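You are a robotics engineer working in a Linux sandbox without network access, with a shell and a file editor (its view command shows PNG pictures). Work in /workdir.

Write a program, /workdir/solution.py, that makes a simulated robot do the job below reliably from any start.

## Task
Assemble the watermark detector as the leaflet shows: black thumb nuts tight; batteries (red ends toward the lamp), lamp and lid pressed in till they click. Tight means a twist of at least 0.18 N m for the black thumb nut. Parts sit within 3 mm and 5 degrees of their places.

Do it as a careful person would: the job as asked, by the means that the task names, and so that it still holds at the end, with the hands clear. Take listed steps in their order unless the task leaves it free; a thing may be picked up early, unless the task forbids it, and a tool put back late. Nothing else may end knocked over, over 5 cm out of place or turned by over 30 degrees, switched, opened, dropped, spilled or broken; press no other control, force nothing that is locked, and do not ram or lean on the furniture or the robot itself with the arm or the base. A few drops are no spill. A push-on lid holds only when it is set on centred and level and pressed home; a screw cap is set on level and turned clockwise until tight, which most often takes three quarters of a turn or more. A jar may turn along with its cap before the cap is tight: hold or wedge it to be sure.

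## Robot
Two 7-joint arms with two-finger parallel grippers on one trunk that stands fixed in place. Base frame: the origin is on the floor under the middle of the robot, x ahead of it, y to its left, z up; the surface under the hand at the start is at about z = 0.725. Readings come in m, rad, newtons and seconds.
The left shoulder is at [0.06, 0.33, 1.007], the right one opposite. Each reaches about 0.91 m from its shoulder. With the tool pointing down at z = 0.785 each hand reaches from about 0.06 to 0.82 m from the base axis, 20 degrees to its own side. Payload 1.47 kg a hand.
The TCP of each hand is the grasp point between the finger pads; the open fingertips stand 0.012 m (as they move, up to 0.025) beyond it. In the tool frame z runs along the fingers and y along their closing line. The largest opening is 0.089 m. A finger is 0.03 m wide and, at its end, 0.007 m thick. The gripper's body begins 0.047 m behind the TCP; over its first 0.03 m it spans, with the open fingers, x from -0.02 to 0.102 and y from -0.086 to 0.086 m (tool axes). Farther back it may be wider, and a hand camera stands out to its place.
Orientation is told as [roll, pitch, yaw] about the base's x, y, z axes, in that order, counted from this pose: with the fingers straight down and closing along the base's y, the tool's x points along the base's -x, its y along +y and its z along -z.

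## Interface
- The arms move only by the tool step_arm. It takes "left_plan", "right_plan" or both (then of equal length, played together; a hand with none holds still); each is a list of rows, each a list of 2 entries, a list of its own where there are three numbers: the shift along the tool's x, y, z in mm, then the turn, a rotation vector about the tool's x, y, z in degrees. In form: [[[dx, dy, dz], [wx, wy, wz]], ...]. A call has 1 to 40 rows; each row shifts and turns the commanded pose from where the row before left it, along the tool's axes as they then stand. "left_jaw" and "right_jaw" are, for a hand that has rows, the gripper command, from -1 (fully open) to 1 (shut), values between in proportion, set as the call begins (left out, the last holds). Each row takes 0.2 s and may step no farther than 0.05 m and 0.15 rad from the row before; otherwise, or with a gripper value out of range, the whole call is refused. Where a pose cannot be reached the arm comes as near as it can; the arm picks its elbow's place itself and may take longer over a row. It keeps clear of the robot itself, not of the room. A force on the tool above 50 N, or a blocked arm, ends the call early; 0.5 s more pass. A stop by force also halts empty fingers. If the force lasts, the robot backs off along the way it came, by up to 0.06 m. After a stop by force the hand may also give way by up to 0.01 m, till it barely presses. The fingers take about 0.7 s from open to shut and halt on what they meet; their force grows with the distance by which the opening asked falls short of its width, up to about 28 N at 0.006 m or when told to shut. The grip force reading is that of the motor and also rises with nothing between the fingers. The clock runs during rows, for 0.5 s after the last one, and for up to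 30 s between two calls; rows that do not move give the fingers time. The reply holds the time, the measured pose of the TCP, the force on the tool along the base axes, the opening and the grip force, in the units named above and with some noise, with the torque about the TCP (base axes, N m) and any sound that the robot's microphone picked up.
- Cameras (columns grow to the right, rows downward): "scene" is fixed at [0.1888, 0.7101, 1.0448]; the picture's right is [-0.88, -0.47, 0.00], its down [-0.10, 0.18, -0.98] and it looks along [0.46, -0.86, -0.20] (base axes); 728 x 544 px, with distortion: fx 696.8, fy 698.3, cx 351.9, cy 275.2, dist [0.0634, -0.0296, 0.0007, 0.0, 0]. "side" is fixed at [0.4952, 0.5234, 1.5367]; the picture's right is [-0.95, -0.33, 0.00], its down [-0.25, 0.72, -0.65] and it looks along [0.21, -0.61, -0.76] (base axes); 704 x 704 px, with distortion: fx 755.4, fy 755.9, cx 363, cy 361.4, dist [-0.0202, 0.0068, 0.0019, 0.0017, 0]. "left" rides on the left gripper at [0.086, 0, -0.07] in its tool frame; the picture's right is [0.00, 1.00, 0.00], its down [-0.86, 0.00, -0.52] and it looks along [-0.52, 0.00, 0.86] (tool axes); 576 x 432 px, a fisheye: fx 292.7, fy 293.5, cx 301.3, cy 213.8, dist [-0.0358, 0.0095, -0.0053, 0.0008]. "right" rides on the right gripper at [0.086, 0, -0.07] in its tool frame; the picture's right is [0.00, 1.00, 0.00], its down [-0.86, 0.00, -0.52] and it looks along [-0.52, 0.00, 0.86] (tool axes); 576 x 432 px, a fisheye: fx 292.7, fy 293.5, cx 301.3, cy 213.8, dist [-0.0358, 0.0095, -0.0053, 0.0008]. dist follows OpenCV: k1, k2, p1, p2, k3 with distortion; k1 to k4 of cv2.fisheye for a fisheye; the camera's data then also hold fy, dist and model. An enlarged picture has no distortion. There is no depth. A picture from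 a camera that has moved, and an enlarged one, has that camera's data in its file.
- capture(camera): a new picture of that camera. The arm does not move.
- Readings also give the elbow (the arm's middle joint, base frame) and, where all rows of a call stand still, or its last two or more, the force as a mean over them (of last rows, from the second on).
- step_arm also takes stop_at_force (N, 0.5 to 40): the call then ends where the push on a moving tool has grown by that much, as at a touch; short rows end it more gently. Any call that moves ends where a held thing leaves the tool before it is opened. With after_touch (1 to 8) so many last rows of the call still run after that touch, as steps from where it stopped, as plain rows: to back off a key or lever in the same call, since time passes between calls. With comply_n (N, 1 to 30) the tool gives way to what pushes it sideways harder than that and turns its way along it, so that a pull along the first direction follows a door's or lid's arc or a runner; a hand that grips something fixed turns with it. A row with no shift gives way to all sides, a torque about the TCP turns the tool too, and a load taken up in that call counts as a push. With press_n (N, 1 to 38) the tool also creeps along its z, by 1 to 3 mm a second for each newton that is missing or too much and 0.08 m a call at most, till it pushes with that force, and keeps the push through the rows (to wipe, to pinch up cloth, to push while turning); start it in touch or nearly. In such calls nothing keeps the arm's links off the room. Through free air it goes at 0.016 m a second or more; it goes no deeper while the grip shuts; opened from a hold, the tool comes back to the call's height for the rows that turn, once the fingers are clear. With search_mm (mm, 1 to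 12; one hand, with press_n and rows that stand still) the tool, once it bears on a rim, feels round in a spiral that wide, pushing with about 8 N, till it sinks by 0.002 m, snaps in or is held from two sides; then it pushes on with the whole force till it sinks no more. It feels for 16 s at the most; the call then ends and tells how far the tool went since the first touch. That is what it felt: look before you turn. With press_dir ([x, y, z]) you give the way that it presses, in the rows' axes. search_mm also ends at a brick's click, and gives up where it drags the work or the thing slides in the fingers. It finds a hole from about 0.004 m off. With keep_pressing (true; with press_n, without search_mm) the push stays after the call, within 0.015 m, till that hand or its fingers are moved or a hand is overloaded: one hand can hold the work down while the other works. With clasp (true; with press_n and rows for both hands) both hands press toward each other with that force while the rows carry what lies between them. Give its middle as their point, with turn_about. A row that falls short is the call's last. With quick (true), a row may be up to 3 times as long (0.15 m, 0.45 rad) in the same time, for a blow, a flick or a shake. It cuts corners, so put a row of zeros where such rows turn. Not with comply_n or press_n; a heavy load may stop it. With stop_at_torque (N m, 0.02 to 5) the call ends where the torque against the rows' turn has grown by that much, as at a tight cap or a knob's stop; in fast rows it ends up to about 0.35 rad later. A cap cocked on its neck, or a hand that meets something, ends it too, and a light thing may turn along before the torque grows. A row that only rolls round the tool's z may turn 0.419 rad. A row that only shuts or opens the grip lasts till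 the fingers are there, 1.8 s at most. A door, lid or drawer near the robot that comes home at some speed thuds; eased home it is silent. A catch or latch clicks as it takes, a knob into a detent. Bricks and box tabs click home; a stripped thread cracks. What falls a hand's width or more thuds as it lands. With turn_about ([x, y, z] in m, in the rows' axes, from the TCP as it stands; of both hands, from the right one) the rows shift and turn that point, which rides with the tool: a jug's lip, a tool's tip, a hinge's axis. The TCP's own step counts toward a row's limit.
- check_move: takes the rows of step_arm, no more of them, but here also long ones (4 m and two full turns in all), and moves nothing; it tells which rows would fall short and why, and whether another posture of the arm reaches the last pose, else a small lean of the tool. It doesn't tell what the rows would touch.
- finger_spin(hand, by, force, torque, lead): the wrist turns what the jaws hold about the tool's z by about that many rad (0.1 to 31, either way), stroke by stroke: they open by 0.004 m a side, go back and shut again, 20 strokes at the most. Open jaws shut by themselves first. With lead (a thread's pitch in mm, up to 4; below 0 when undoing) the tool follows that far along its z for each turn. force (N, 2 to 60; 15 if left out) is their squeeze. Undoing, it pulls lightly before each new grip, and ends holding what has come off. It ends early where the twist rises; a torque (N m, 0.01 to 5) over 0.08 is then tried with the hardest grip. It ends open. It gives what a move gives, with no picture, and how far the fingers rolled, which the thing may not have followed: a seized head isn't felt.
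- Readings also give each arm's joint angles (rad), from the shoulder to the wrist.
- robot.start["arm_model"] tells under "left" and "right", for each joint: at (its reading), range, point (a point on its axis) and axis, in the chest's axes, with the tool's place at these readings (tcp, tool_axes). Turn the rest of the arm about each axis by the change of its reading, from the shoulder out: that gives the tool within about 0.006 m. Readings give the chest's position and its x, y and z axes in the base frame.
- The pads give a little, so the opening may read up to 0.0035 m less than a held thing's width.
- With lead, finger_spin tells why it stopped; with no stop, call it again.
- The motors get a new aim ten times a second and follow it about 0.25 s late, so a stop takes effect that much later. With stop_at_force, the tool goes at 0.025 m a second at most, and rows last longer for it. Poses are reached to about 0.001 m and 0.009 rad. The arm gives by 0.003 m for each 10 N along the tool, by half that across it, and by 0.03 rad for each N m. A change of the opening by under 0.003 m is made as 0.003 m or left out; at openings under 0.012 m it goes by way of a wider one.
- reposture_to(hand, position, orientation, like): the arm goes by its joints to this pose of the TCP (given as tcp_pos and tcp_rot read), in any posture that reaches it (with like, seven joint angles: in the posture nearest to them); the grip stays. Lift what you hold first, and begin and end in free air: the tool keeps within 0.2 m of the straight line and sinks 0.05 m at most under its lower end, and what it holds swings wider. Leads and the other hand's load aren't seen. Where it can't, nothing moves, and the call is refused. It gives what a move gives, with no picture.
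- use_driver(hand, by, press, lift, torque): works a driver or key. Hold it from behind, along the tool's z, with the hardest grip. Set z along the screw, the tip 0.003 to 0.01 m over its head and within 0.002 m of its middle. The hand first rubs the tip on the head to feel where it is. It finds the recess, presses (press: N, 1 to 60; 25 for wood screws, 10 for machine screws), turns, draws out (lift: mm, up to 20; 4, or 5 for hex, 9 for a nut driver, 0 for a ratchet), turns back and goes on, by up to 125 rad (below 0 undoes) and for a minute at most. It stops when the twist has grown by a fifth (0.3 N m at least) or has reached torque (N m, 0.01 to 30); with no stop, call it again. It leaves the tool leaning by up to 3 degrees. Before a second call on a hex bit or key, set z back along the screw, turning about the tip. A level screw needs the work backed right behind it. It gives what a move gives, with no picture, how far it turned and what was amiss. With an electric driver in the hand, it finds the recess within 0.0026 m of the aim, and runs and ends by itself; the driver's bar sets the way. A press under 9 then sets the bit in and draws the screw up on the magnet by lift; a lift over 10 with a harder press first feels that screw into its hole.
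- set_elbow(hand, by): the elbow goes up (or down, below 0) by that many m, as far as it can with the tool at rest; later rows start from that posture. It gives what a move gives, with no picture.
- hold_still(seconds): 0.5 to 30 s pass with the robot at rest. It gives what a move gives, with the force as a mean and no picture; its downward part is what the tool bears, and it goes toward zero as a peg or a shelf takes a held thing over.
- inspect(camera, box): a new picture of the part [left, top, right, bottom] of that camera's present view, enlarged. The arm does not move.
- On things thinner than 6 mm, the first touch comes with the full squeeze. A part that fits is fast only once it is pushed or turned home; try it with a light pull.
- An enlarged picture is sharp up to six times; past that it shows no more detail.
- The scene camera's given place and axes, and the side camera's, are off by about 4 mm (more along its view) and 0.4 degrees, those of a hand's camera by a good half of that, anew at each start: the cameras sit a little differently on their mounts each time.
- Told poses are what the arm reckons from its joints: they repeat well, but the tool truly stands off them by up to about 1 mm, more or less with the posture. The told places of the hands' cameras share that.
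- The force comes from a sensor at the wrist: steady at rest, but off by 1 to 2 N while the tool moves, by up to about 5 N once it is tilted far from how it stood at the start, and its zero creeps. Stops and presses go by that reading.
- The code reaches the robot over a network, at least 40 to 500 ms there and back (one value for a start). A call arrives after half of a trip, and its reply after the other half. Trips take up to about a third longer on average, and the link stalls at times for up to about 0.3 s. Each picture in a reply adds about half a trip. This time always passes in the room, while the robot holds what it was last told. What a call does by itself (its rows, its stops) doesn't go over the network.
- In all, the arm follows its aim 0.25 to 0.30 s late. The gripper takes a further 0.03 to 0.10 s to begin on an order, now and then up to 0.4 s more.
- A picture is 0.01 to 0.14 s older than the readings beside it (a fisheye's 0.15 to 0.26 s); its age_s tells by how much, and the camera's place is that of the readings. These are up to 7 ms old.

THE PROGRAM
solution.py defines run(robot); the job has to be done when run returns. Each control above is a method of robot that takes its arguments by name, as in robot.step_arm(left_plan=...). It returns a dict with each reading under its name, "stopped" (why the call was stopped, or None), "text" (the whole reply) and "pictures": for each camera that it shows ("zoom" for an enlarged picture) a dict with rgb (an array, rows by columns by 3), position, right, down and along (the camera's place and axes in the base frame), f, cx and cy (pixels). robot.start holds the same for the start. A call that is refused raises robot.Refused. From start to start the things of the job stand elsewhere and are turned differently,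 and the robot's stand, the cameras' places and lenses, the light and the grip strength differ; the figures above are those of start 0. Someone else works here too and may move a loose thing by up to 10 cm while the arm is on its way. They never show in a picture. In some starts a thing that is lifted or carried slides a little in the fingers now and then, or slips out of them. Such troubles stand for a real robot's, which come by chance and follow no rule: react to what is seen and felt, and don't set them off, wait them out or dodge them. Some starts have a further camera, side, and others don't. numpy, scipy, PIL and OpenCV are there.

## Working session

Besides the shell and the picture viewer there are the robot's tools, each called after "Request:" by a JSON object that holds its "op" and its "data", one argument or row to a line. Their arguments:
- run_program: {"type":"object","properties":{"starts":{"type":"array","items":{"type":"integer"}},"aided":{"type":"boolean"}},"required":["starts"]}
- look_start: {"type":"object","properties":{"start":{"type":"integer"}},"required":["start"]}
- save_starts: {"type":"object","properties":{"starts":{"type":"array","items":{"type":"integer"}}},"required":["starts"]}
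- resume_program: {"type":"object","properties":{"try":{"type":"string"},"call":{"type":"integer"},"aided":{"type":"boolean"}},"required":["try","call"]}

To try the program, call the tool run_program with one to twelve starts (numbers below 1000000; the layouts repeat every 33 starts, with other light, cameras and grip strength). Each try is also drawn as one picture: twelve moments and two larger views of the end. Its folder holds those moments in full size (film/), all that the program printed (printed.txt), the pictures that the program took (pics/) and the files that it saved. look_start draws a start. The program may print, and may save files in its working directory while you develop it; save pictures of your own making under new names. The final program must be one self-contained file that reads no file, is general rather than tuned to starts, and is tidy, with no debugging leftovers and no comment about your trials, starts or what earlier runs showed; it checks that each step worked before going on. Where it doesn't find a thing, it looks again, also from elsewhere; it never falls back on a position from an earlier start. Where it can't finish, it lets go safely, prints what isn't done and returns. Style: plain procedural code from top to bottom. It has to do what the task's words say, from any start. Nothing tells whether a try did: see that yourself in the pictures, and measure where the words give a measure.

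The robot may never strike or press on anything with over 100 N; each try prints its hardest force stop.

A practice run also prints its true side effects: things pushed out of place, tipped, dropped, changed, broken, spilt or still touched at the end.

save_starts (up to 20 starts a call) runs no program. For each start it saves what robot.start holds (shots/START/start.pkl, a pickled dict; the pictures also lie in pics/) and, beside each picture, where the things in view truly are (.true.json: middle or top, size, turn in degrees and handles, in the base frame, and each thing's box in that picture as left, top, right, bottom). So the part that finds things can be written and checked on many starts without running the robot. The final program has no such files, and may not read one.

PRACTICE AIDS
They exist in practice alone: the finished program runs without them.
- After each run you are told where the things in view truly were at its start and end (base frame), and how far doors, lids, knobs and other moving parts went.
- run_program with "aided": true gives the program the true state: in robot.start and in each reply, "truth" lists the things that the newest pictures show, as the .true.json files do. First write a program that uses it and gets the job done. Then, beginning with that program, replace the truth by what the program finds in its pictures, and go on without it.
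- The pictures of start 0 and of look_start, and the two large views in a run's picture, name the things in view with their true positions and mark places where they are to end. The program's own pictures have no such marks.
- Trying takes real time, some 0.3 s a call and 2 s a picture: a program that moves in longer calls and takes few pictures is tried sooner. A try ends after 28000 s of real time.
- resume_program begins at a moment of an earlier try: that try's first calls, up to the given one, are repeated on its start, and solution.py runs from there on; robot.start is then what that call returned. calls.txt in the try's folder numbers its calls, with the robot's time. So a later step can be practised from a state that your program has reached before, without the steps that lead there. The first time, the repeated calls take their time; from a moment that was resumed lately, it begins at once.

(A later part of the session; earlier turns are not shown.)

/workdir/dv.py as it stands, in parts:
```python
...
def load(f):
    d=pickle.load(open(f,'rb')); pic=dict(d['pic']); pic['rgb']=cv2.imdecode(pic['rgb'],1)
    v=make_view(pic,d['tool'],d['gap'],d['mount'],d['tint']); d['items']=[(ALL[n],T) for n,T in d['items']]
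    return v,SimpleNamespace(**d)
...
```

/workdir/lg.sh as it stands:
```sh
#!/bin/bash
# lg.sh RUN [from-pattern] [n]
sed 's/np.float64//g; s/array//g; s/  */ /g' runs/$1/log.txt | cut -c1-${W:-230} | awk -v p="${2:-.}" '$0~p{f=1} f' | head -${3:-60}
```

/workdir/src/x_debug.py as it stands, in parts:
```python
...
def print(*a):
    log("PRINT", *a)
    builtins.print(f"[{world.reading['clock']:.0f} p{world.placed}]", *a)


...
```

Request:
{"op": "run_program", "data": {
  "starts": [133,135,141,144,147,149,150,151,152,153]
}}

```text
start 133: the program ran to its end; ended at 1045 s after 548 calls; force stops 0; side effects: none; picture: runs/034_start133/film.png
truly, at the start (base frame, m): detector base middle [0.687, -0.065, 0.758], turned -70.0 degrees; stamp plate middle [0.57, -0.269, 0.729], turned -87.0 degrees; clear acrylic block middle [0.581, -0.35, 0.735], turned -120.0 degrees; blue clamp frame middle [0.709, -0.32, 0.74], turned -116.0 degrees; green filter slide middle [0.762, 0.109, 0.756], turned -108.0 degrees; black thumb nut middle [0.912, -0.364, 0.731], turned -142.0 degrees; black thumb nut middle [0.77, -0.217, 0.731], turned -145.0 degrees; orange lamp plug middle [0.665, 0.118, 0.741], turned -77.0 degrees; battery middle [0.657, 0.235, 0.736], turned -96.0 degrees; battery middle [0.709, 0.229, 0.736], turned -96.0 degrees; grey battery lid middle [0.523, 0.051, 0.734], turned -156.0 degrees; orange index tab middle [0.57, -0.505, 0.738], turned -99.0 degrees; frame rest middle [0.709, -0.32, 0.731], turned -116.0 degrees; purple index tab middle [0.645, -0.505, 0.738], turned -82.0 degrees; blue index tab middle [0.72, -0.505, 0.738], turned -98.0 degrees; green index tab middle [0.57, -0.57, 0.738], turned -88.0 degrees
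truly, at the end (base frame, m): detector base middle [0.649, -0.027, 0.758], turned -86.0 degrees; stamp plate middle [0.654, -0.089, 0.751], turned -86.0 degrees; clear acrylic block middle [0.654, -0.089, 0.765], turned -86.0 degrees; blue clamp frame middle [0.654, -0.089, 0.778], turned -85.0 degrees; green filter slide middle [0.651, -0.05, 0.768], turned -86.0 degrees; black thumb nut middle [0.691, -0.086, 0.787], turned -60.0 degrees; black thumb nut middle [0.617, -0.092, 0.787], turned -24.0 degrees; orange lamp plug middle [0.649, -0.027, 0.763], turned -86.0 degrees; battery middle [0.654, 0.035, 0.754], turned -86.0 degrees; battery middle [0.635, 0.034, 0.754], turned -85.0 degrees; grey battery lid middle [0.645, 0.035, 0.758], turned -86.0 degrees; orange index tab middle [0.57, -0.505, 0.738], turned -99.0 degrees; green index tab middle [0.57, -0.57, 0.738], turned -88.0 degrees; purple index tab middle [0.645, -0.505, 0.738], turned -82.0 degrees; red index tab middle [0.645, -0.57, 0.738], turned -83.0 degrees; comb rail middle [0.64, -0.643, 0.759], turned 0.0 degrees
[864 p7] Trouble: the battery lies otherwise than it seemed
[918 p8] Trouble: the battery lies otherwise than it seemed
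[980 p9] Trouble: the grey battery lid is not where it was
[1040 p10] The detector is assembled.

start 135: the program ran to its end; ended at 918 s after 535 calls; force stops 0; side effects: none; picture: runs/034_start135/film.png
truly, at the start (base frame, m): detector base middle [0.579, 0.066, 0.758], turned -151.0 degrees; stamp plate middle [0.526, -0.17, 0.729], turned -80.0 degrees; clear acrylic block middle [0.501, -0.288, 0.735], turned -63.0 degrees; blue clamp frame middle [0.634, -0.163, 0.74], turned -80.0 degrees; green filter slide middle [0.667, 0.214, 0.756], turned -92.0 degrees; black thumb nut middle [0.431, -0.022, 0.731], turned 10.0 degrees; black thumb nut middle [0.563, -0.335, 0.731], turned -175.0 degrees; orange lamp plug middle [0.561, 0.246, 0.741], turned -53.0 degrees; battery middle [0.621, 0.323, 0.736], turned -105.0 degrees; battery middle [0.672, 0.309, 0.736], turned -105.0 degrees; grey battery lid middle [0.406, 0.29, 0.734], turned 31.0 degrees; filter holder middle [0.667, 0.214, 0.735], turned -2.0 degrees; battery rest middle [0.646, 0.316, 0.729], turned -105.0 degrees; frame rest middle [0.634, -0.163, 0.731], turned -80.0 degrees; orange index tab middle [0.47, -0.405, 0.738], turned -99.0 degrees; purple index tab middle [0.545, -0.405, 0.738], turned -81.0 degrees
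truly, at the end (base frame, m): detector base middle [0.578, 0.067, 0.758], turned -152.0 degrees; stamp plate middle [0.523, 0.038, 0.751], turned -152.0 degrees; clear acrylic block middle [0.523, 0.038, 0.765], turned 28.0 degrees; blue clamp frame middle [0.523, 0.038, 0.778], turned -152.0 degrees; green filter slide middle [0.558, 0.056, 0.768], turned 28.0 degrees; black thumb nut middle [0.54, 0.005, 0.787], turned -82.0 degrees; black thumb nut middle [0.506, 0.07, 0.787], turned 88.0 degrees; orange lamp plug middle [0.578, 0.067, 0.763], turned -152.0 degrees; battery middle [0.628, 0.104, 0.754], turned -152.0 degrees; battery middle [0.637, 0.087, 0.754], turned -152.0 degrees; grey battery lid middle [0.633, 0.095, 0.758], turned -152.0 degrees; green index tab middle [0.47, -0.47, 0.738], turned -88.0 degrees; orange index tab middle [0.47, -0.405, 0.738], turned -99.0 degrees; comb rail middle [0.54, -0.543, 0.759], turned 0.0 degrees; red index tab middle [0.545, -0.47, 0.738], turned -83.0 degrees; purple index tab middle [0.545, -0.405, 0.738], turned -81.0 degrees
[137 p1] Trouble: the fingers did not close on the clear acrylic block
[146 p1] Trouble: the clear acrylic block is not where it was
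[162 p1] Trouble: the clear acrylic block can't be gripped as it seems to lie
[914 p10] The detector is assembled.

start 141: the program ran to its end; ended at 1189 s after 726 calls; force stops 0; side effects: none; picture: runs/034_start141/film.png
truly, at the start (base frame, m): detector base middle [0.699, -0.095, 0.758], turned 90.0 degrees; stamp plate middle [0.564, -0.258, 0.729], turned -69.0 degrees; clear acrylic block middle [0.491, -0.286, 0.735], turned -96.0 degrees; blue clamp frame middle [0.716, -0.283, 0.74], turned -98.0 degrees; green filter slide middle [0.744, 0.122, 0.756], turned -76.0 degrees; black thumb nut middle [0.52, -0.186, 0.731], turned -121.0 degrees; black thumb nut middle [0.576, -0.4, 0.731], turned -160.0 degrees; orange lamp plug middle [0.67, 0.091, 0.741], turned -81.0 degrees; battery middle [0.835, 0.165, 0.736], turned -58.0 degrees; battery middle [0.879, 0.192, 0.736], turned -58.0 degrees; grey battery lid middle [0.592, 0.193, 0.734], turned -5.0 degrees
truly, at the end (base frame, m): detector base middle [0.6, -0.059, 0.758], turned 105.0 degrees; stamp plate middle [0.584, 0.001, 0.751], turned -75.0 degrees; clear acrylic block middle [0.584, 0.001, 0.765], turned -75.0 degrees; blue clamp frame middle [0.585, 0.001, 0.778], turned -75.0 degrees; green filter slide middle [0.594, -0.037, 0.768], turned -75.0 degrees; black thumb nut middle [0.548, -0.008, 0.787], turned -88.0 degrees; black thumb nut middle [0.62, 0.011, 0.787], turned 60.0 degrees; orange lamp plug middle [0.6, -0.059, 0.763], turned 105.0 degrees; battery middle [0.626, -0.116, 0.754], turned 105.0 degrees; battery middle [0.607, -0.121, 0.754], turned 105.0 degrees; grey battery lid middle [0.616, -0.118, 0.756], turned -75.0 degrees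; orange index tab middle [0.57, -0.505, 0.738], turned -99.0 degrees; green index tab middle [0.57, -0.57, 0.738], turned -88.0 degrees; purple index tab middle [0.645, -0.505, 0.738], turned -81.0 degrees; red index tab middle [0.645, -0.57, 0.738], turned -83.0 degrees; comb rail middle [0.64, -0.643, 0.759], turned 0.0 degrees
[247 p3] Trouble: the fingers did not close on the black thumb nut
[256 p3] Trouble: the black thumb nut is not where it was
[274 p3] Trouble: the black thumb nut can't be gripped as it seems to lie
[1031 p8] Trouble: the battery lies otherwise than it seemed
[1065 p8] The left arm stays as it is: it found no way there; nothing moved
[1136 p9] The left arm stays as it is: it found no way there; nothing moved
[1148 p9] The left arm stays as it is: it found no way there; nothing moved
[1185 p10] The detector is assembled.

start 144: the program ran to its end; ended at 889 s after 505 calls; force stops 0; side effects: none; picture: runs/034_start144/film.png
truly, at the start (base frame, m): detector base middle [0.634, 0.042, 0.758], turned 76.0 degrees; stamp plate middle [0.5, -0.113, 0.729], turned -103.0 degrees; clear acrylic block middle [0.568, -0.237, 0.735], turned -83.0 degrees; blue clamp frame middle [0.732, -0.213, 0.74], turned -107.0 degrees; green filter slide middle [0.692, 0.235, 0.756], turned -86.0 degrees; black thumb nut middle [0.481, -0.219, 0.731], turned -127.0 degrees; black thumb nut middle [0.692, -0.33, 0.731], turned -82.0 degrees; orange lamp plug middle [0.597, 0.199, 0.741], turned -75.0 degrees; battery middle [0.707, 0.32, 0.736], turned -92.0 degrees; battery middle [0.759, 0.319, 0.736], turned -92.0 degrees; grey battery lid middle [0.541, 0.279, 0.734], turned -35.0 degrees; filter holder middle [0.692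, 0.235, 0.735], turned 4.0 degrees; orange index tab middle [0.52, -0.405, 0.738], turned -99.0 degrees; frame rest middle [0.732, -0.213, 0.731], turned -107.0 degrees; battery rest middle [0.732, 0.32, 0.729], turned -92.0 degrees; purple index tab middle [0.595, -0.405, 0.738], turned -82.0 degrees
truly, at the end (base frame, m): detector base middle [0.558, 0.021, 0.758], turned 0.0 degrees; stamp plate middle [0.62, 0.021, 0.751], turned -180.0 degrees; clear acrylic block middle [0.62, 0.021, 0.765], turned -180.0 degrees; blue clamp frame middle [0.62, 0.022, 0.778], turned -179.0 degrees; green filter slide middle [0.581, 0.021, 0.768], turned 0.0 degrees; black thumb nut middle [0.62, -0.016, 0.787], turned 125.0 degrees; black thumb nut middle [0.62, 0.058, 0.787], turned -51.0 degrees; orange lamp plug middle [0.558, 0.021, 0.763], turned 0.0 degrees; battery middle [0.496, 0.011, 0.754], turned 1.0 degrees; battery middle [0.496, 0.03, 0.754], turned 0.0 degrees; grey battery lid middle [0.496, 0.02, 0.758], turned 0.0 degrees; green index tab middle [0.52, -0.47, 0.738], turned -88.0 degrees; orange index tab middle [0.52, -0.405, 0.738], turned -99.0 degrees; comb rail middle [0.59, -0.543, 0.759], turned 0.0 degrees; red index tab middle [0.595, -0.47, 0.738], turned -83.0 degrees; purple index tab middle [0.595, -0.405, 0.738], turned -82.0 degrees
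[885 p10] The detector is assembled.

start 147: the program ran to its end; ended at 1007 s after 514 calls; force stops 0; side effects: none; picture: runs/034_start147/film.png
truly, at the start (base frame, m): detector base middle [0.641, -0.069, 0.758], turned 157.0 degrees; stamp plate middle [0.474, -0.084, 0.729], turned -101.0 degrees; clear acrylic block middle [0.662, -0.312, 0.735], turned -116.0 degrees; blue clamp frame middle [0.68, -0.229, 0.74], turned -80.0 degrees; green filter slide middle [0.704, 0.139, 0.756], turned -69.0 degrees; black thumb nut middle [0.469, -0.326, 0.731], turned 39.0 degrees; black thumb nut middle [0.566, -0.302, 0.731], turned -13.0 degrees; orange lamp plug middle [0.594, 0.118, 0.741], turned -33.0 degrees; battery middle [0.612, 0.263, 0.736], turned -86.0 degrees; battery middle [0.664, 0.266, 0.736], turned -86.0 degrees; grey battery lid middle [0.463, 0.047, 0.734], turned -164.0 degrees; frame rest middle [0.68, -0.229, 0.731], turned -80.0 degrees; orange index tab middle [0.52, -0.455, 0.738], turned -99.0 degrees; purple index tab middle [0.595, -0.455, 0.738], turned -81.0 degrees; green index tab middle [0.52, -0.52, 0.738], turned -88.0 degrees
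truly, at the end (base frame, m): detector base middle [0.623, -0.049, 0.758], turned -113.0 degrees; stamp plate middle [0.598, -0.106, 0.751], turned 67.0 degrees; clear acrylic block middle [0.598, -0.106, 0.765], turned 67.0 degrees; blue clamp frame middle [0.598, -0.107, 0.778], turned 67.0 degrees; green filter slide middle [0.614, -0.071, 0.768], turned -114.0 degrees; black thumb nut middle [0.564, -0.092, 0.787], turned 173.0 degrees; black thumb nut middle [0.632, -0.121, 0.787], turned -161.0 degrees; orange lamp plug middle [0.623, -0.049, 0.763], turned -113.0 degrees; battery middle [0.638, 0.011, 0.754], turned -113.0 degrees; battery middle [0.656, 0.004, 0.754], turned -113.0 degrees; grey battery lid middle [0.647, 0.007, 0.756], turned 67.0 degrees; orange index tab middle [0.52, -0.455, 0.738], turned -99.0 degrees; green index tab middle [0.52, -0.52, 0.738], turned -88.0 degrees; purple index tab middle [0.595, -0.455, 0.738], turned -81.0 degrees; red index tab middle [0.595, -0.52, 0.738], turned -83.0 degrees; comb rail middle [0.59, -0.593, 0.759], turned 0.0 degrees
[1002 p10] The detector is assembled.

start 149: the program ran to its end; ended at 1004 s after 498 calls; force stops 0; side effects: none; picture: runs/034_start149/film.png
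truly, at the start (base frame, m): detector base middle [0.661, 0.052, 0.758], turned 89.0 degrees; stamp plate middle [0.503, -0.09, 0.729], turned -82.0 degrees; clear acrylic block middle [0.584, -0.235, 0.735], turned -95.0 degrees; blue clamp frame middle [0.696, -0.213, 0.74], turned -105.0 degrees; green filter slide middle [0.733, 0.205, 0.756], turned -106.0 degrees; black thumb nut middle [0.526, 0.078, 0.731], turned -67.0 degrees; black thumb nut middle [0.468, -0.299, 0.731], turned 103.0 degrees; orange lamp plug middle [0.597, 0.222, 0.741], turned -92.0 degrees; battery middle [0.638, 0.296, 0.736], turned -88.0 degrees; battery middle [0.69, 0.298, 0.736], turned -88.0 degrees; grey battery lid middle [0.512, 0.176, 0.734], turned 110.0 degrees; frame rest middle [0.696, -0.213, 0.731], turned -105.0 degrees; battery rest middle [0.663, 0.297, 0.729], turned -88.0 degrees; orange index tab middle [0.52, -0.405, 0.738], turned -99.0 degrees; purple index tab middle [0.595, -0.405, 0.738], turned -81.0 degrees; filter holder middle [0.733, 0.205, 0.735], turned -16.0 degrees
truly, at the end (base frame, m): detector base middle [0.623, 0.052, 0.758], turned 103.0 degrees; stamp plate middle [0.609, 0.113, 0.751], turned 103.0 degrees; clear acrylic block middle [0.609, 0.113, 0.765], turned -77.0 degrees; blue clamp frame middle [0.609, 0.113, 0.778], turned -78.0 degrees; green filter slide middle [0.618, 0.075, 0.768], turned -77.0 degrees; black thumb nut middle [0.645, 0.121, 0.787], turned -74.0 degrees; black thumb nut middle [0.573, 0.105, 0.787], turned 146.0 degrees; orange lamp plug middle [0.622, 0.053, 0.763], turned 103.0 degrees; battery middle [0.646, -0.006, 0.754], turned 103.0 degrees; battery middle [0.627, -0.01, 0.754], turned 103.0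 degrees; grey battery lid middle [0.636, -0.008, 0.756], turned 103.0 degrees; green index tab middle [0.52, -0.47, 0.738], turned -88.0 degrees; orange index tab middle [0.52, -0.405, 0.738], turned -99.0 degrees; comb rail middle [0.59, -0.543, 0.759], turned 0.0 degrees; red index tab middle [0.595, -0.47, 0.738], turned -83.0 degrees; purple index tab middle [0.595, -0.405, 0.738], turned -81.0 degrees
[1000 p10] The detector is assembled.

start 150: the program ran to its end; ended at 1098 s after 586 calls; force stops 0; side effects: none; picture: runs/034_start150/film.png
truly, at the start (base frame, m): detector base middle [0.505, 0.053, 0.758], turned 93.0 degrees; stamp plate middle [0.507, -0.099, 0.729], turned -70.0 degrees; clear acrylic block middle [0.453, -0.228, 0.735], turned -81.0 degrees; blue clamp frame middle [0.665, -0.139, 0.74], turned -62.0 degrees; green filter slide middle [0.65, 0.233, 0.756], turned -66.0 degrees; black thumb nut middle [0.684, 0.047, 0.731], turned 171.0 degrees; black thumb nut middle [0.566, -0.234, 0.731], turned -180.0 degrees; orange lamp plug middle [0.479, 0.211, 0.741], turned -66.0 degrees; battery middle [0.621, 0.343, 0.736], turned -93.0 degrees; battery middle [0.672, 0.34, 0.736], turned -93.0 degrees; grey battery lid middle [0.499, 0.327, 0.734], turned 91.0 degrees; frame rest middle [0.665, -0.139, 0.731], turned -62.0 degrees; leaflet middle [0.836, 0.015, 0.858], turned -89.0 degrees; purple index tab middle [0.545, -0.355, 0.738], turned -81.0 degrees; blue index tab middle [0.62, -0.355, 0.738], turned -98.0 degrees; orange index tab middle [0.47, -0.355, 0.738], turned -99.0 degrees
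truly, at the end (base frame, m): detector base middle [0.506, 0.052, 0.758], turned 92.0 degrees; stamp plate middle [0.504, 0.115, 0.751], turned -88.0 degrees; clear acrylic block middle [0.504, 0.114, 0.765], turned -88.0 degrees; blue clamp frame middle [0.504, 0.114, 0.778], turned -88.0 degrees; green filter slide middle [0.505, 0.076, 0.768], turned 92.0 degrees; black thumb nut middle [0.467, 0.113, 0.787], turned 12.0 degrees; black thumb nut middle [0.541, 0.116, 0.787], turned 84.0 degrees; orange lamp plug middle [0.506, 0.052, 0.763], turned 91.0 degrees; battery middle [0.518, -0.009, 0.754], turned 92.0 degrees; battery middle [0.499, -0.01, 0.754], turned 92.0 degrees; grey battery lid middle [0.509, -0.009, 0.756], turned -88.0 degrees; green index tab middle [0.47, -0.42, 0.738], turned -88.0 degrees; orange index tab middle [0.47, -0.355, 0.738], turned -99.0 degrees; comb rail middle [0.54, -0.493, 0.759], turned 0.0 degrees; comb rail middle [0.54, -0.537, 0.759], turned 0.0 degrees; red index tab middle [0.545, -0.42, 0.738], turned -83.0 degrees
[123 p1] Trouble: the right hand was stopped on its way (stopped in row 7 (right hand): the held thing left the tool; the commanded pose is now the measured one)
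[1093 p10] The detector is assembled.

start 151: the program ran to its end; ended at 1005 s after 492 calls; force stops 0; side effects: none; picture: runs/034_start151/film.png
truly, at the start (base frame, m): detector base middle [0.621, -0.033, 0.758], turned 6.0 degrees; stamp plate middle [0.63, -0.183, 0.729], turned -110.0 degrees; clear acrylic block middle [0.527, -0.21, 0.735], turned -92.0 degrees; blue clamp frame middle [0.725, -0.194, 0.74], turned -88.0 degrees; green filter slide middle [0.669, 0.112, 0.756], turned -90.0 degrees; black thumb nut middle [0.776, -0.307, 0.731], turned -130.0 degrees; black thumb nut middle [0.787, 0.133, 0.731], turned 174.0 degrees; orange lamp plug middle [0.75, 0.179, 0.741], turned -98.0 degrees; battery middle [0.694, 0.276, 0.736], turned -93.0 degrees; battery middle [0.746, 0.274, 0.736], turned -93.0 degrees; grey battery lid middle [0.533, 0.285, 0.734], turned 125.0 degrees; orange index tab middle [0.57, -0.405, 0.738], turned -99.0 degrees; frame rest middle [0.725, -0.194, 0.731], turned -88.0 degrees
truly, at the end (base frame, m): detector base middle [0.62, -0.033, 0.758], turned 5.0 degrees; stamp plate middle [0.682, -0.027, 0.751], turned -175.0 degrees; clear acrylic block middle [0.682, -0.028, 0.765], turned -175.0 degrees; blue clamp frame middle [0.682, -0.027, 0.778], turned 6.0 degrees; green filter slide middle [0.644, -0.032, 0.768], turned -175.0 degrees; black thumb nut middle [0.685, -0.064, 0.787], turned 101.0 degrees; black thumb nut middle [0.679, 0.009, 0.787], turned -44.0 degrees; orange lamp plug middle [0.62, -0.033, 0.763], turned 5.0 degrees; battery middle [0.558, -0.03, 0.754], turned 5.0 degrees; battery middle [0.559, -0.049, 0.754], turned 5.0 degrees; grey battery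 lid middle [0.559, -0.039, 0.756], turned 5.0 degrees; green index tab middle [0.57, -0.47, 0.738], turned -88.0 degrees; orange index tab middle [0.57, -0.405, 0.738], turned -99.0 degrees; comb rail middle [0.64, -0.543, 0.759], turned 0.0 degrees; red index tab middle [0.645, -0.47, 0.738], turned -83.0 degrees; purple index tab middle [0.645, -0.405, 0.738], turned -81.0 degrees
[892 p8] Trouble: the battery lies otherwise than it seemed
[1000 p10] The detector is assembled.

start 152: the program ran to its end; ended at 1006 s after 553 calls; force stops 0; side effects: none; picture: runs/034_start152/film.png
truly, at the start (base frame, m): detector base middle [0.517, 0.189, 0.758], turned 86.0 degrees; stamp plate middle [0.535, -0.054, 0.729], turned -90.0 degrees; clear acrylic block middle [0.576, -0.237, 0.735], turned -66.0 degrees; blue clamp frame middle [0.695, -0.087, 0.74], turned -96.0 degrees; green filter slide middle [0.789, 0.138, 0.756], turned -65.0 degrees; black thumb nut middle [0.649, -0.235, 0.731], turned -172.0 degrees; black thumb nut middle [0.638, 0.048, 0.731], turned 116.0 degrees; orange lamp plug middle [0.653, 0.117, 0.741], turned -80.0 degrees; battery middle [0.741, 0.306, 0.736], turned -102.0 degrees; battery middle [0.792, 0.294, 0.736], turned -102.0 degrees; grey battery lid middle [0.639, 0.282, 0.734], turned 141.0 degrees; frame rest middle [0.695, -0.087, 0.731], turned -96.0 degrees; battery rest middle [0.766, 0.3, 0.729], turned -102.0 degrees; orange index tab middle [0.57, -0.405, 0.738], turned -99.0 degrees; filter holder middle [0.789, 0.138, 0.735], turned 25.0 degrees
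truly, at the end (base frame, m): detector base middle [0.517, 0.094, 0.758], turned 99.0 degrees; stamp plate middle [0.507, 0.156, 0.751], turned -81.0 degrees; clear acrylic block middle [0.507, 0.155, 0.765], turned -81.0 degrees; blue clamp frame middle [0.508, 0.155, 0.778], turned -80.0 degrees; green filter slide middle [0.514, 0.117, 0.768], turned -81.0 degrees; black thumb nut middle [0.47, 0.149, 0.787], turned -11.0 degrees; black thumb nut middle [0.543, 0.161, 0.787], turned 85.0 degrees; orange lamp plug middle [0.517, 0.094, 0.763], turned 100.0 degrees; battery middle [0.536, 0.035, 0.754], turned 100.0 degrees; battery middle [0.518, 0.031, 0.754], turned 99.0 degrees; grey battery lid middle [0.527, 0.033, 0.756], turned 99.0 degrees; green index tab middle [0.57, -0.47, 0.738], turned -88.0 degrees; orange index tab middle [0.57, -0.405, 0.738], turned -99.0 degrees; comb rail middle [0.64, -0.543, 0.759], turned 0.0 degrees; red index tab middle [0.645, -0.47, 0.738], turned -83.0 degrees; purple index tab middle [0.645, -0.405, 0.738], turned -82.0 degrees
[726 p6] Trouble: the fingers did not close on the orange lamp plug
[739 p6] Trouble: the orange lamp plug is not where it was
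[756 p6] Trouble: the orange lamp plug can't be gripped as it seems to lie
[1001 p10] The detector is assembled.

start 153: the program ran to its end; ended at 1008 s after 570 calls; force stops 0; side effects: none; picture: runs/034_start153/film.png
truly, at the start (base frame, m): detector base middle [0.551, 0.022, 0.758], turned -26.0 degrees; stamp plate middle [0.537, -0.237, 0.729], turned -83.0 degrees; clear acrylic block middle [0.539, -0.332, 0.735], turned -71.0 degrees; blue clamp frame middle [0.688, -0.276, 0.74], turned -88.0 degrees; green filter slide middle [0.724, 0.143, 0.756], turned -125.0 degrees; black thumb nut middle [0.657, -0.151, 0.731], turned 146.0 degrees; black thumb nut middle [0.716, -0.087, 0.731], turned 1.0 degrees; orange lamp plug middle [0.757, 0.032, 0.741], turned -78.0 degrees; battery middle [0.699, 0.22, 0.736], turned -90.0 degrees; battery middle [0.751, 0.22, 0.736], turned -90.0 degrees; grey battery lid middle [0.577, 0.232, 0.734], turned -101.0 degrees; frame rest middle [0.688, -0.276, 0.731], turned -88.0 degrees; orange index tab middle [0.52, -0.455, 0.738], turned -99.0 degrees; purple index tab middle [0.595, -0.455, 0.738], turned -81.0 degrees; battery rest middle [0.725, 0.22, 0.729], turned -90.0 degrees; blue index tab middle [0.67, -0.455, 0.738], turned -98.0 degrees
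truly, at the end (base frame, m): detector base middle [0.552, 0.022, 0.758], turned -25.0 degrees; stamp plate middle [0.609, -0.004, 0.751], turned -25.0 degrees; clear acrylic block middle [0.608, -0.004, 0.765], turned -25.0 degrees; blue clamp frame middle [0.608, -0.004, 0.778], turned -24.0 degrees; green filter slide middle [0.573, 0.013, 0.768], turned -25.0 degrees; black thumb nut middle [0.593, -0.038, 0.787], turned 12.0 degrees; black thumb nut middle [0.624, 0.029, 0.787], turned -40.0 degrees; orange lamp plug middle [0.552, 0.022, 0.763], turned -25.0 degrees; battery middle [0.5, 0.057, 0.754], turned -25.0 degrees; battery middle [0.492, 0.04, 0.754], turned -26.0 degrees; grey battery lid middle [0.496, 0.048, 0.756], turned 155.0 degrees; orange index tab middle [0.52, -0.455, 0.738], turned -99.0 degrees; green index tab middle [0.52, -0.52, 0.738], turned -88.0 degrees; purple index tab middle [0.595, -0.455, 0.738], turned -81.0 degrees; red index tab middle [0.595, -0.52, 0.738], turned -83.0 degrees; comb rail middle [0.59, -0.593, 0.759], turned 0.0 degrees
[89 p0] Trouble: the fingers did not close on the stamp plate
[97 p0] Trouble: the stamp plate is not where it was
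[115 p0] Trouble: the stamp plate can't be gripped as it seems to lie
[1004 p10] The detector is assembled.
```

```bash
cd /workdir; for s in 133 135 144; do echo == $s; W=210 ./lg.sh 034_start$s "STEP 9" 60 | grep -E "heard|lowered|seat_height"; done; echo; grep -c snap runs/034*/log.txt; W=200 ./lg.sh 034_start141 "STEP 7" 200 | grep -E "UNWIND|unwound|STEP|way|PRINT"
```

```text
== 133
[1024 #539] lowered False (0.0175,) tcp [644.8 35.5 777.8] F [-1.0, -0.2, 3.1] T [0.05, -0.05, 0.02] gap 0.0468 gf 27.7 j7 0.80 [ 0.44 0.4 0.95 0.21 0.24 -0.02]
[1025 #540] play left 0 {} tcp [644.6 36. 776.4] F [-0.7, -0.4, 0.6] T [0.07, -0.1, 0.01] gap 0.0533 gf 0.0 j7 0.80 ['heard: snap']
[1029 #543] seat_height 0.5766 v105_seat grey battery lid [0.91 0.91 0.45 0.91] at [645.63 34.95 757.19] -86 base 0.96
[1039 #546] lowered True (0.0175, 20, 0.001) tcp [644.9 34.5 791. ] F [-1.5, 0.8, 2.6] T [0.01, -0.05, 0.01] gap 0.0 gf 21.8 j7 0.81 
== 135
[897 #525] lowered False (0.0175,) tcp [631.9 94.6 777.8] F [-1.0, 0.3, 2.3] T [0.09, 0.01, -0.02] gap 0.0468 gf 27.7 j7 1.99 [0.24 0.32 0.73 0.09 0.36 0.08]
[899 #526] play left 0 {} tcp [632. 94.4 776. ] F [-0.3, 0.0, -0.5] T [0.01, -0.05, -0.01] gap 0.0532 gf 0.0 j7 1.99 ['heard: snap']
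[903 #529] seat_height 1.0094 v094_seat grey battery lid [0.94 0.94 0.49 0.94] at [632.93 95.86 757.75] -152 base 0.95
[912 #533] lowered True (0.0175, 20, 0.001) tcp [633.2 96.3 791.5] F [-0.9, 0.5, 0.4] T [0.02, -0.05, -0.01] gap 0.0 gf 22.0 j7 1.99 
== 144
[869 #496] lowered False (0.0175,) tcp [497.7 19.7 777.9] F [-1.4, 0.4, 3.5] T [0.04, -0.02, 0.0] gap 0.0472 gf 27.9 j7 -1.00 [ 0.1 -0.43 1.05 0.05 0.01 -0.06]
[870 #497] play left 0 {} tcp [498. 20.2 776.7] F [-0.5, -0.4, 0.0] T [0.04, -0.06, 0.0] gap 0.0532 gf 0.0 j7 -1.00 ['heard: snap']
[875 #500] seat_height 1.1492 v081_seat grey battery lid [0.66 0.67 0.28 0.68] at [496.4 18.49 756.76] -179 base 0.85
[883 #503] lowered True (0.0175, 20, 0.001) tcp [497.2 19.2 791.5] F [-0.4, 0.1, 1.9] T [0.07, 0.01, 0.0] gap 0.0 gf 22.4 j7 -0.99 

runs/034_start133/log.txt:4
runs/034_start135/log.txt:4
runs/034_start141/log.txt:4
runs/034_start144/log.txt:4
runs/034_start147/log.txt:4
runs/034_start149/log.txt:4
runs/034_start150/log.txt:4
runs/034_start151/log.txt:4
runs/034_start152/log.txt:4
runs/034_start153/log.txt:4
[943 #614] STEP 7 battery
[943 #614] way ('left', (7.64), 'w', 50, 'grip', ([ 0. , -5.08, 23.6 , -100.85, -100.85, -41.77]), 'part', ([835.77, 161.53, 736. ]), 'goal', (([ 500., -145.]), 180))
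[974 #626] way ('right', (0.79), 'w', 50, 'grip', ([ 0. , -4.31, 22.73, 119.28, -119.28, 15.7 ]), 'part', ([ 500.22, -144.47, 732. ]), 'goal', None)
[1020 #650] STEP 8 battery
[1020 #650] way ('left', (10.55), 'w', 50, 'grip', ([ 0. , -12.67, 18.3 , -90.74, -90.74, -52.39]), 'part', ([881.17, 189.39, 732. ]), 'goal', None)
[1031 #653] PRINT Trouble: the battery lies otherwise than it seemed
[1037 #656] STEP 8 battery
[1037 #656] way ('left', (6.77), 'w', 50, 'grip', ([ 0. , -12.67, 18.3 , -90.74, -90.74, -52.39]), 'part', ([878.85, 192.59, 735.96]), 'goal', None)
[1058 #665] UNWIND [-2.204, -1.087, 2.634, 0.894, 0.464, 1.246, -2.349]
[1065 #668] PRINT The left arm stays as it is: it found no way there; nothing moved
[1065 #668] unwound [-1.958, 0.096, 2.107, 1.979, -0.093, 1.213, -1.929]
[1106 #690] STEP 9 grey battery lid
[1106 #690] way ('left', (0.74), 'w', 47, 'grip', ([ 2.56, 0. , 22.65, 0. , -165.01, 0. ]), 'part', ([593.87, 190.17, 734.5 ]), 'goal', None)
[1129 #699] UNWIND [-2.183, -0.925, 2.632, 1.232, 0.696, 0.944, -1.023]
[1136 #702] PRINT The left arm stays as it is: it found no way there; nothing moved
[1136 #702] unwound [-1.995, 0.093, 2.136, 1.979, -0.082, 1.213, -0.958]
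[1141 #703] UNWIND [-2.176, -0.93, 2.62, 1.23, 0.707, 0.949, -1.026]
[1148 #706] PRINT The left arm stays as it is: it found no way there; nothing moved
[1148 #706] unwound [-1.957, 0.093, 2.1, 1.976, -0.087, 1.213, -0.956]
[1185 #725] PRINT The detector is assembled.
```

```bash
cd /workdir; for s in 133 141 151; do echo == $s; grep -E "FOUND battery|sight.*battery" runs/034_start$s/log.txt | sed 's/np.float64//g; s/array//g; s/  */ /g' | cut -c1-200; done; grep -h "real seconds" runs/034*/log.txt
```

```text
== 133
[11 #24] FOUND battery [660.72 234.3 732. ] -97
[11 #25] FOUND battery [712.76 228.42 732. ] -97
[864 #457] sight FAILED v086_sight battery [0.33 0.83 0.75 0.83] at [708.98 230.02 736. ] -97 base None
[873 #462] sight v087_sight battery [0.83 0.83 0.78] at [708.93 229.66 736.01] -97 base None
[918 #486] sight FAILED v092_sight battery [0.21 0.86 0.81 0.86] at [657.1 235.67 736.01] -96 base None
[927 #491] sight v093_sight battery [0.87 0.87 0.79] at [657.04 235.91 736.02] -96 base None
[980 #516] sight FAILED v098_sight grey battery lid [0. 0. 0.] at [510.91 29.34 733.98] 112 base None
[998 #524] sight v101_sight grey battery lid [0.96 0.96] at [523.61 -24.52 734.43] 21 base None
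== 141
[20 #32] FOUND battery [835.77 161.53 736. ] -58
[20 #33] FOUND battery [881.17 189.39 732. ] -58
[951 #616] sight v102_sight battery [0.89 0.89 0.79] at [835.04 164.78 736.01] -58 base None
[984 #629] sight v103_sight battery [0.87 0.88 0.86 0.17] at [ 499.69 -144.19 732.45] 180 base None
[1031 #653] sight FAILED v108_sight battery [0.78 0.91 0.84 0.93] at [878.85 192.59 735.96] -58 base None
[1040 #658] sight v109_sight battery [0.91 0.91 0.81] at [878.93 192.45 735.92] -58 base None
[1116 #693] sight v114_sight grey battery lid [0.95 0.95] at [593.21 192.83 734.48] 175 base None
== 151
[12 #17] FOUND battery [697.23 274.81 732. ] -93
[12 #18] FOUND battery [746.34 271.11 736. ] -93
[836 #414] sight v064_sight battery [0.82 0.82 0.75] at [745.51 273.85 736.01] -93 base None
[892 #442] sight FAILED v069_sight battery [0.19 0.86 0.79 0.86] at [693.83 276.28 736.01] -94 base None
[901 #447] sight v070_sight battery [0.86 0.86 0.79] at [693.79 276.26 735.98] -94 base None
[956 #471] sight v075_sight grey battery lid [0.85 0.85] at [532.33 284.8 734.28] 125 base None
[1045 #548] real seconds 1057.9033
[918 #535] real seconds 974.2178
[1189 #726] real seconds 1170.5894
[889 #505] real seconds 927.4289
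[1006 #514] real seconds 979.2865
[1004 #498] real seconds 976.4044
[1098 #586] real seconds 1088.172
[1005 #492] real seconds 946.8827
[1006 #553] real seconds 989.5574
[1008 #570] real seconds 1007.4376
```

```bash
cd /workdir; grep -E "UNWIND|unwound|stays as" runs/0[23]*/log.txt | sed 's/runs\///; s/\/log.txt//' | cut -c1-140 | head -70; python3 - <<'EOF'
import pickle
d=pickle.load(open('/workdir/shots/0/start.pkl','rb'))
for h in ('left','right'):
    m=d['arm_model'][h]
    print(h,[ (j['range']) for j in m['joints']] if 'joints' in m else m)
EOF
grep -n "reposture" runs/034_start141/calls.txt | cut -c1-300
```

```text
025_start0:[640 #398]   UNWIND [-2.29, -1.033, 2.194, 1.297, 0.929, 0.97, -0.34]
025_start0:[645 #400]   unwound [-0.218, -0.054, 0.316, 1.988, 0.017, 1.199, -0.358] clock: 644.9
025_start0:[761 #468]   UNWIND [2.742, -0.967, -2.068, 1.274, -0.911, 1.197, 0.424]
025_start0:[766 #470]   unwound [0.288, -0.049, -0.176, 1.977, -0.012, 1.213, 0.428] clock: 766.4
025_start0:[814 #512]   UNWIND [-2.243, -1.005, 2.337, 0.935, 0.665, 1.417, -0.244]
025_start0:[820 #514]   unwound [0.134, -0.045, -0.028, 1.976, -0.003, 1.215, -0.248] clock: 819.8
025_start24:[252 #128]   UNWIND [2.532, -0.908, -1.976, 1.852, -0.962, 1.082, -0.103]
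025_start24:[258 #130]   unwound [0.323, -0.045, -0.209, 1.976, -0.014, 1.211, -0.093] clock: 258.5
025_start24:[456 #231]   UNWIND [-1.969, -0.293, 2.351, 2.138, 0.283, 0.81, -2.59]
025_start24:[466 #235]   UNWIND [-1.995, -0.826, 2.412, 1.632, 0.646, 0.946, -0.874]
025_start24:[475 #239]   UNWIND [-1.974, -0.829, 2.386, 1.642, 0.677, 0.949, -0.892]
025_start24:[484 #243]   UNWIND [-1.974, -0.84, 2.379, 1.63, 0.681, 0.96, -0.897]
025_start24:[493 #247]   UNWIND [-1.96, -0.845, 2.365, 1.637, 0.691, 0.956, -0.902]
025_start24:[502 #251]   UNWIND [-1.941, -0.864, 2.335, 1.634, 0.717, 0.97, -0.909]
025_start24:[511 #255]   UNWIND [-1.941, -0.873, 2.325, 1.62, 0.731, 0.991, -0.92]
025_start24:[521 #259]   UNWIND [-1.923, -0.874, 2.313, 1.63, 0.744, 0.979, -0.929]
026_start24:[404 #214]   UNWIND [3.061, -1.281, -1.585, 1.405, -1.285, 1.602, -1.318]
026_start24:[412 #217]   unwound [0.164, -0.044, -0.058, 1.981, 0.002, 1.204, -1.323]
026_start4:[41 #27]   UNWIND [-2.503, 0.824, 2.681, 2.763, -0.602, 0.661, 0.436]
026_start4:[48 #30]   unwound [-0.075, -0.044, 0.18, 1.974, 0.005, 1.213, 0.429]
026_start4:[969 #530]   UNWIND [2.735, -0.902, -2.018, 1.709, -0.89, 1.131, -0.339]
026_start4:[976 #533]   unwound [0.328, -0.054, -0.213, 1.984, -0.01, 1.206, -0.326]
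026_start8:[448 #238]   UNWIND [2.704, -0.922, -2.491, 1.314, -0.576, 1.098, 1.852]
026_start8:[456 #241]   unwound [0.264, -0.042, -0.15, 1.967, -0.01, 1.22, 1.866]
033_start102:[637 #281]   UNWIND [3.061, -1.415, -1.557, 1.11, -1.667, 1.278, -1.0]
033_start102:[646 #284]   unwound [0.106, -0.045, 0.002, 1.981, 0.003, 1.206, -1.004]
033_start116:[862 #300]   UNWIND [-2.059, -0.909, 2.683, 1.243, 0.513, 0.665, -0.843]
033_start116:[870 #303]   unwound [-0.15, -0.037, 0.255, 1.963, 0.007, 1.22, -0.852]
033_start116:[2876 #911]   UNWIND [-2.25, -0.894, 2.648, 1.145, 0.407, 1.196, -2.196]
033_start116:[2882 #914] PRINT The right arm stays as it is: it found no way there; nothing moved
033_start116:[2882 #914]   unwound [-2.093, 0.079, 2.225, 1.977, -0.065, 1.211, -1.953]
033_start116:[2888 #915]   UNWIND [-2.241, -0.908, 2.623, 1.131, 0.426, 1.21, -2.204]
033_start116:[2894 #918] PRINT The right arm stays as it is: it found no way there; nothing moved
033_start116:[2894 #918]   unwound [-2.032, 0.072, 2.166, 1.967, -0.065, 1.223, -1.946]
033_start117:[1140 #451]   UNWIND [-2.698, -0.831, 2.253, 1.353, 0.71, 1.091, -0.363]
033_start117:[1147 #454]   unwound [-0.12, -0.045, 0.222, 1.972, 0.01, 1.218, -0.374]
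033_start117:[1243 #490]   UNWIND [2.868, 0.48, -2.143, 2.63, 0.538, 0.864, -2.773]
033_start117:[1251 #493]   unwound [0.269, -0.044, -0.159, 1.972, -0.01, 1.216, -1.997]
033_start117:[1531 #589]   UNWIND [2.855, 0.454, -2.11, 2.608, 0.527, 0.85, -2.761]
033_start117:[1539 #592]   unwound [0.307, -0.049, -0.197, 1.979, -0.01, 1.211, -1.995]
033_start117:[1726 #653]   UNWIND [-2.67, -0.859, 2.199, 1.354, 0.759, 1.11, -0.382]
033_start117:[1733 #656]   unwound [0.072, -0.037, 0.033, 1.967, 0.003, 1.22, -0.382]
033_start117:[1990 #741]   UNWIND [3.06, -1.218, -1.909, 1.271, -1.337, 1.004, 1.143]
033_start117:[1998 #744]   unwound [0.162, -0.047, -0.051, 1.977, -0.002, 1.21, 1.145]
033_start117:[2316 #851]   UNWIND [-2.627, -0.911, 2.105, 1.344, 0.852, 1.154, -0.421]
033_start117:[2323 #854]   unwound [-0.026, -0.051, 0.133, 1.983, 0.003, 1.206, -0.426]
033_start117:[2381 #876]   UNWIND [2.628, -0.899, -2.22, 1.258, -0.768, 1.143, 0.365]
033_start117:[2389 #879]   unwound [0.206, -0.051, -0.096, 1.983, -0.005, 1.204, 0.367]
034_start141:[1058 #665]   UNWIND [-2.204, -1.087, 2.634, 0.894, 0.464, 1.246, -2.349]
034_start141:[1065 #668] PRINT The left arm stays as it is: it found no way there; nothing moved
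034_start141:[1065 #668]   unwound [-1.958, 0.096, 2.107, 1.979, -0.093, 1.213, -1.929]
034_start141:[1129 #699]   UNWIND [-2.183, -0.925, 2.632, 1.232, 0.696, 0.944, -1.023]
034_start141:[1136 #702] PRINT The left arm stays as it is: it found no way there; nothing moved
034_start141:[1136 #702]   unwound [-1.995, 0.093, 2.136, 1.979, -0.082, 1.213, -0.958]
034_start141:[1141 #703]   UNWIND [-2.176, -0.93, 2.62, 1.23, 0.707, 0.949, -1.026]
034_start141:[1148 #706] PRINT The left arm stays as it is: it found no way there; nothing moved
034_start141:[1148 #706]   unwound [-1.957, 0.093, 2.1, 1.976, -0.087, 1.213, -0.956]
034_start153:[38 #35]   UNWIND [-2.499, 0.824, 2.679, 2.758, -0.602, 0.668, 0.435]
034_start153:[46 #38]   unwound [-0.077, -0.051, 0.176, 1.981, 0.016, 1.208, 0.419]
left {'at': [0.58765, -0.29566, -0.2878, 2.24938, -0.08936, 1.17792, -2.79532], 'range': [[-3.05433, 3.05433], [-2.02458, 2.05949], [-3.05433, 3.05433], [-0.05236, 3.15905], [-3.05433, 3.05433], [-1.65806, 3.10669], [-3.05433, 3.05433]], 'point': [[0.06, 0.33, 0.0], [0.06, 0.33, 0.0], [-0.011, 0.3773, 0.2803], [0.0373, 0.363, 0.295], [0.3651, 0.2522, 0.2351], [0.3651, 0.2522, 0.2351], [0.4365, 0.2264, 0.1381]], 'axis': [[0.0, 0.0, -1.0], [0.5545, 0.8322, 0.0], [0.2425, -0.1616, -0.9566], [0.3057, 0.9485, -0.0827], [-0.869, 0.3135, 0.3829], [0.3393, 0.9407, -0.0002], [0.0002, 0.0002, 1.0]], 'slides': [False, False, False, False, False, False, False], 'tcp': [0.4365, 0.2263, -0.0117], 'tool_axes': [[-1.0, -0.0001, 0.0002], [-0.0001, 1.0, -0.0002], [-0.0002, -0.0002, -1.0]]}
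right {'at': [1.45508, -0.30596, -0.86795, 1.99858, -0.23754, 1.35088, -2.47802], 'range': [[-3.05433, 3.05433], [-2.02458, 2.05949], [-3.05433, 3.05433], [-0.05236, 3.15905], [-3.05433, 3.05433], [-1.65806, 3.10669], [-3.05433, 3.05433]], 'point': [[0.06, -0.33, 0.0], [0.06, -0.33, 0.0], [0.0498, -0.4177, 0.2794], [0.0933, -0.3902, 0.2896], [0.3808, -0.1885, 0.2883], [0.3808, -0.1885, 0.2883], [0.4407, -0.1417, 0.1913]], 'axis': [[0.0, 0.0, 1.0], [-0.9933, 0.1154, 0.0], [-0.0348, -0.2993, 0.9535], [-0.5581, 0.7973, 0.2299], [0.7688, 0.6011, -0.2184], [-0.6159, 0.7878, 0.0003], [-0.0004, 0.0001, -1.0]], 'slides': [False, False, False, False, False, False, False], 'tcp': [0.4406, -0.1417, 0.0415], 'tool_axes': [[-1.0, 0.0, 0.0004], [0.0, 1.0, 0.0001], [-0.0004, 0.0001, -1.0]]}
```

```bash
cd /workdir; sed -n '664,670p' runs/034_start141/calls.txt | cut -c1-260; cat > /tmp/exp.py <<'EOF'
import numpy as np
def run(robot):
    r=robot.start; h='left'
    print(r[h+'_joint angles'],r[h+'_tcp_pos'],r[h+'_tcp_rot'],r['right_tcp_pos'], r[h+'_finger_gap'])
    j=np.array(r[h+'_joint angles']); p=np.array(r[h+'_tcp_pos']); o=r[h+'_tcp_rot']
    for name,pp,like in [('same',p,j*[0,0,0,1,0,1,1]),('half',p,j*[.5,0,.5,1,0,1,1]),('up5',p+[0,0,.05],j*[0,0,0,1,0,1,1]),('back5',p+[-.05,0,0],j*[0,0,0,1,0,1,1]),('fwd5',p+[.05,0,0],j*[0,0,0,1,0,1,1]),('fwd10',p+[.1,0,0],j*[0,0,0,1,0,1,1]+[0,.3,0,0,0,0,0])]:
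        try:
            r=robot.reposture_to(hand=h,position=pp.tolist(),orientation=o,like=like.tolist()); print(name,'ok',r[h+'_joint angles'])
            r=robot.reposture_to(hand=h,position=p.tolist(),orientation=o,like=j.tolist()); print('  back',r[h+'_joint angles'])
        except robot.Refused as e: print(name,e)
EOF
cp /tmp/exp.py solution.py
```

```text
664 1056.9 s step_arm
665 1058.5 s step_arm
666 1063.9 s step_arm
667 1064.8 s set_elbow
668 1070.6 s step_arm
669 1070.6 s inspect
670 1072.6 s step_arm
```

Request:
{"op": "resume_program", "data": {
  "try": "034_start141",
  "call": 667
}}

```text
start 141: the program ran to its end; ended at 1077 s after 8 calls; force stops 0; side effects: detector cell is still touched; picture: runs/035_start141/film.png
truly, at the start (base frame, m): detector base middle [0.699, -0.095, 0.758], turned 90.0 degrees; stamp plate middle [0.564, -0.258, 0.729], turned -69.0 degrees; clear acrylic block middle [0.491, -0.286, 0.735], turned -96.0 degrees; blue clamp frame middle [0.716, -0.283, 0.74], turned -98.0 degrees; green filter slide middle [0.744, 0.122, 0.756], turned -76.0 degrees; black thumb nut middle [0.52, -0.186, 0.731], turned -121.0 degrees; black thumb nut middle [0.576, -0.4, 0.731], turned -160.0 degrees; orange lamp plug middle [0.67, 0.091, 0.741], turned -81.0 degrees; battery middle [0.835, 0.165, 0.736], turned -58.0 degrees; battery middle [0.879, 0.192, 0.736], turned -58.0 degrees; grey battery lid middle [0.592, 0.193, 0.734], turned -5.0 degrees
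truly, at the end (base frame, m): detector base middle [0.6, -0.059, 0.758], turned 105.0 degrees; stamp plate middle [0.584, 0.001, 0.751], turned -75.0 degrees; clear acrylic block middle [0.584, 0.001, 0.765], turned -75.0 degrees; blue clamp frame middle [0.585, 0.001, 0.778], turned -75.0 degrees; green filter slide middle [0.594, -0.037, 0.768], turned -75.0 degrees; black thumb nut middle [0.548, -0.008, 0.787], turned -88.0 degrees; black thumb nut middle [0.62, 0.011, 0.787], turned 60.0 degrees; orange lamp plug middle [0.6, -0.059, 0.763], turned 105.0 degrees; battery middle [0.626, -0.116, 0.754], turned 105.0 degrees; battery middle [0.525, 0.288, 0.985], turned 149.0 degrees; grey battery lid middle [0.592, 0.193, 0.734], turned -5.0 degrees; orange index tab middle [0.57, -0.505, 0.738], turned -99.0 degrees; green index tab middle [0.57, -0.57, 0.738], turned -88.0 degrees; filter holder middle [0.744, 0.122, 0.735], turned 14.0 degrees; purple index tab middle [0.645, -0.505, 0.738], turned -81.0 degrees; red index tab middle [0.645, -0.57, 0.738], turned -83.0 degrees
[-1.958, 0.096, 2.107, 1.979, -0.093, 1.213, -1.929] [0.5197, 0.28, 1.0068] [0.0, -0.004, 1.032] [0.3606, -0.4401, 0.9936] 0.05
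same it found no way there; nothing moved
half it found no way there; nothing moved
up5 it found no way there; nothing moved
back5 it found no way there; nothing moved
fwd5 ok [0.024, 0.12, 0.077, 1.784, -0.012, 1.237, -2.004]
  back [-1.81, 0.133, 1.974, 1.981, -0.133, 1.215, -1.895]
fwd10 ok [0.031, 0.295, 0.073, 1.552, -0.028, 1.295, -2.002]
  back [-1.822, 0.124, 1.983, 1.977, -0.124, 1.216, -1.901]
```

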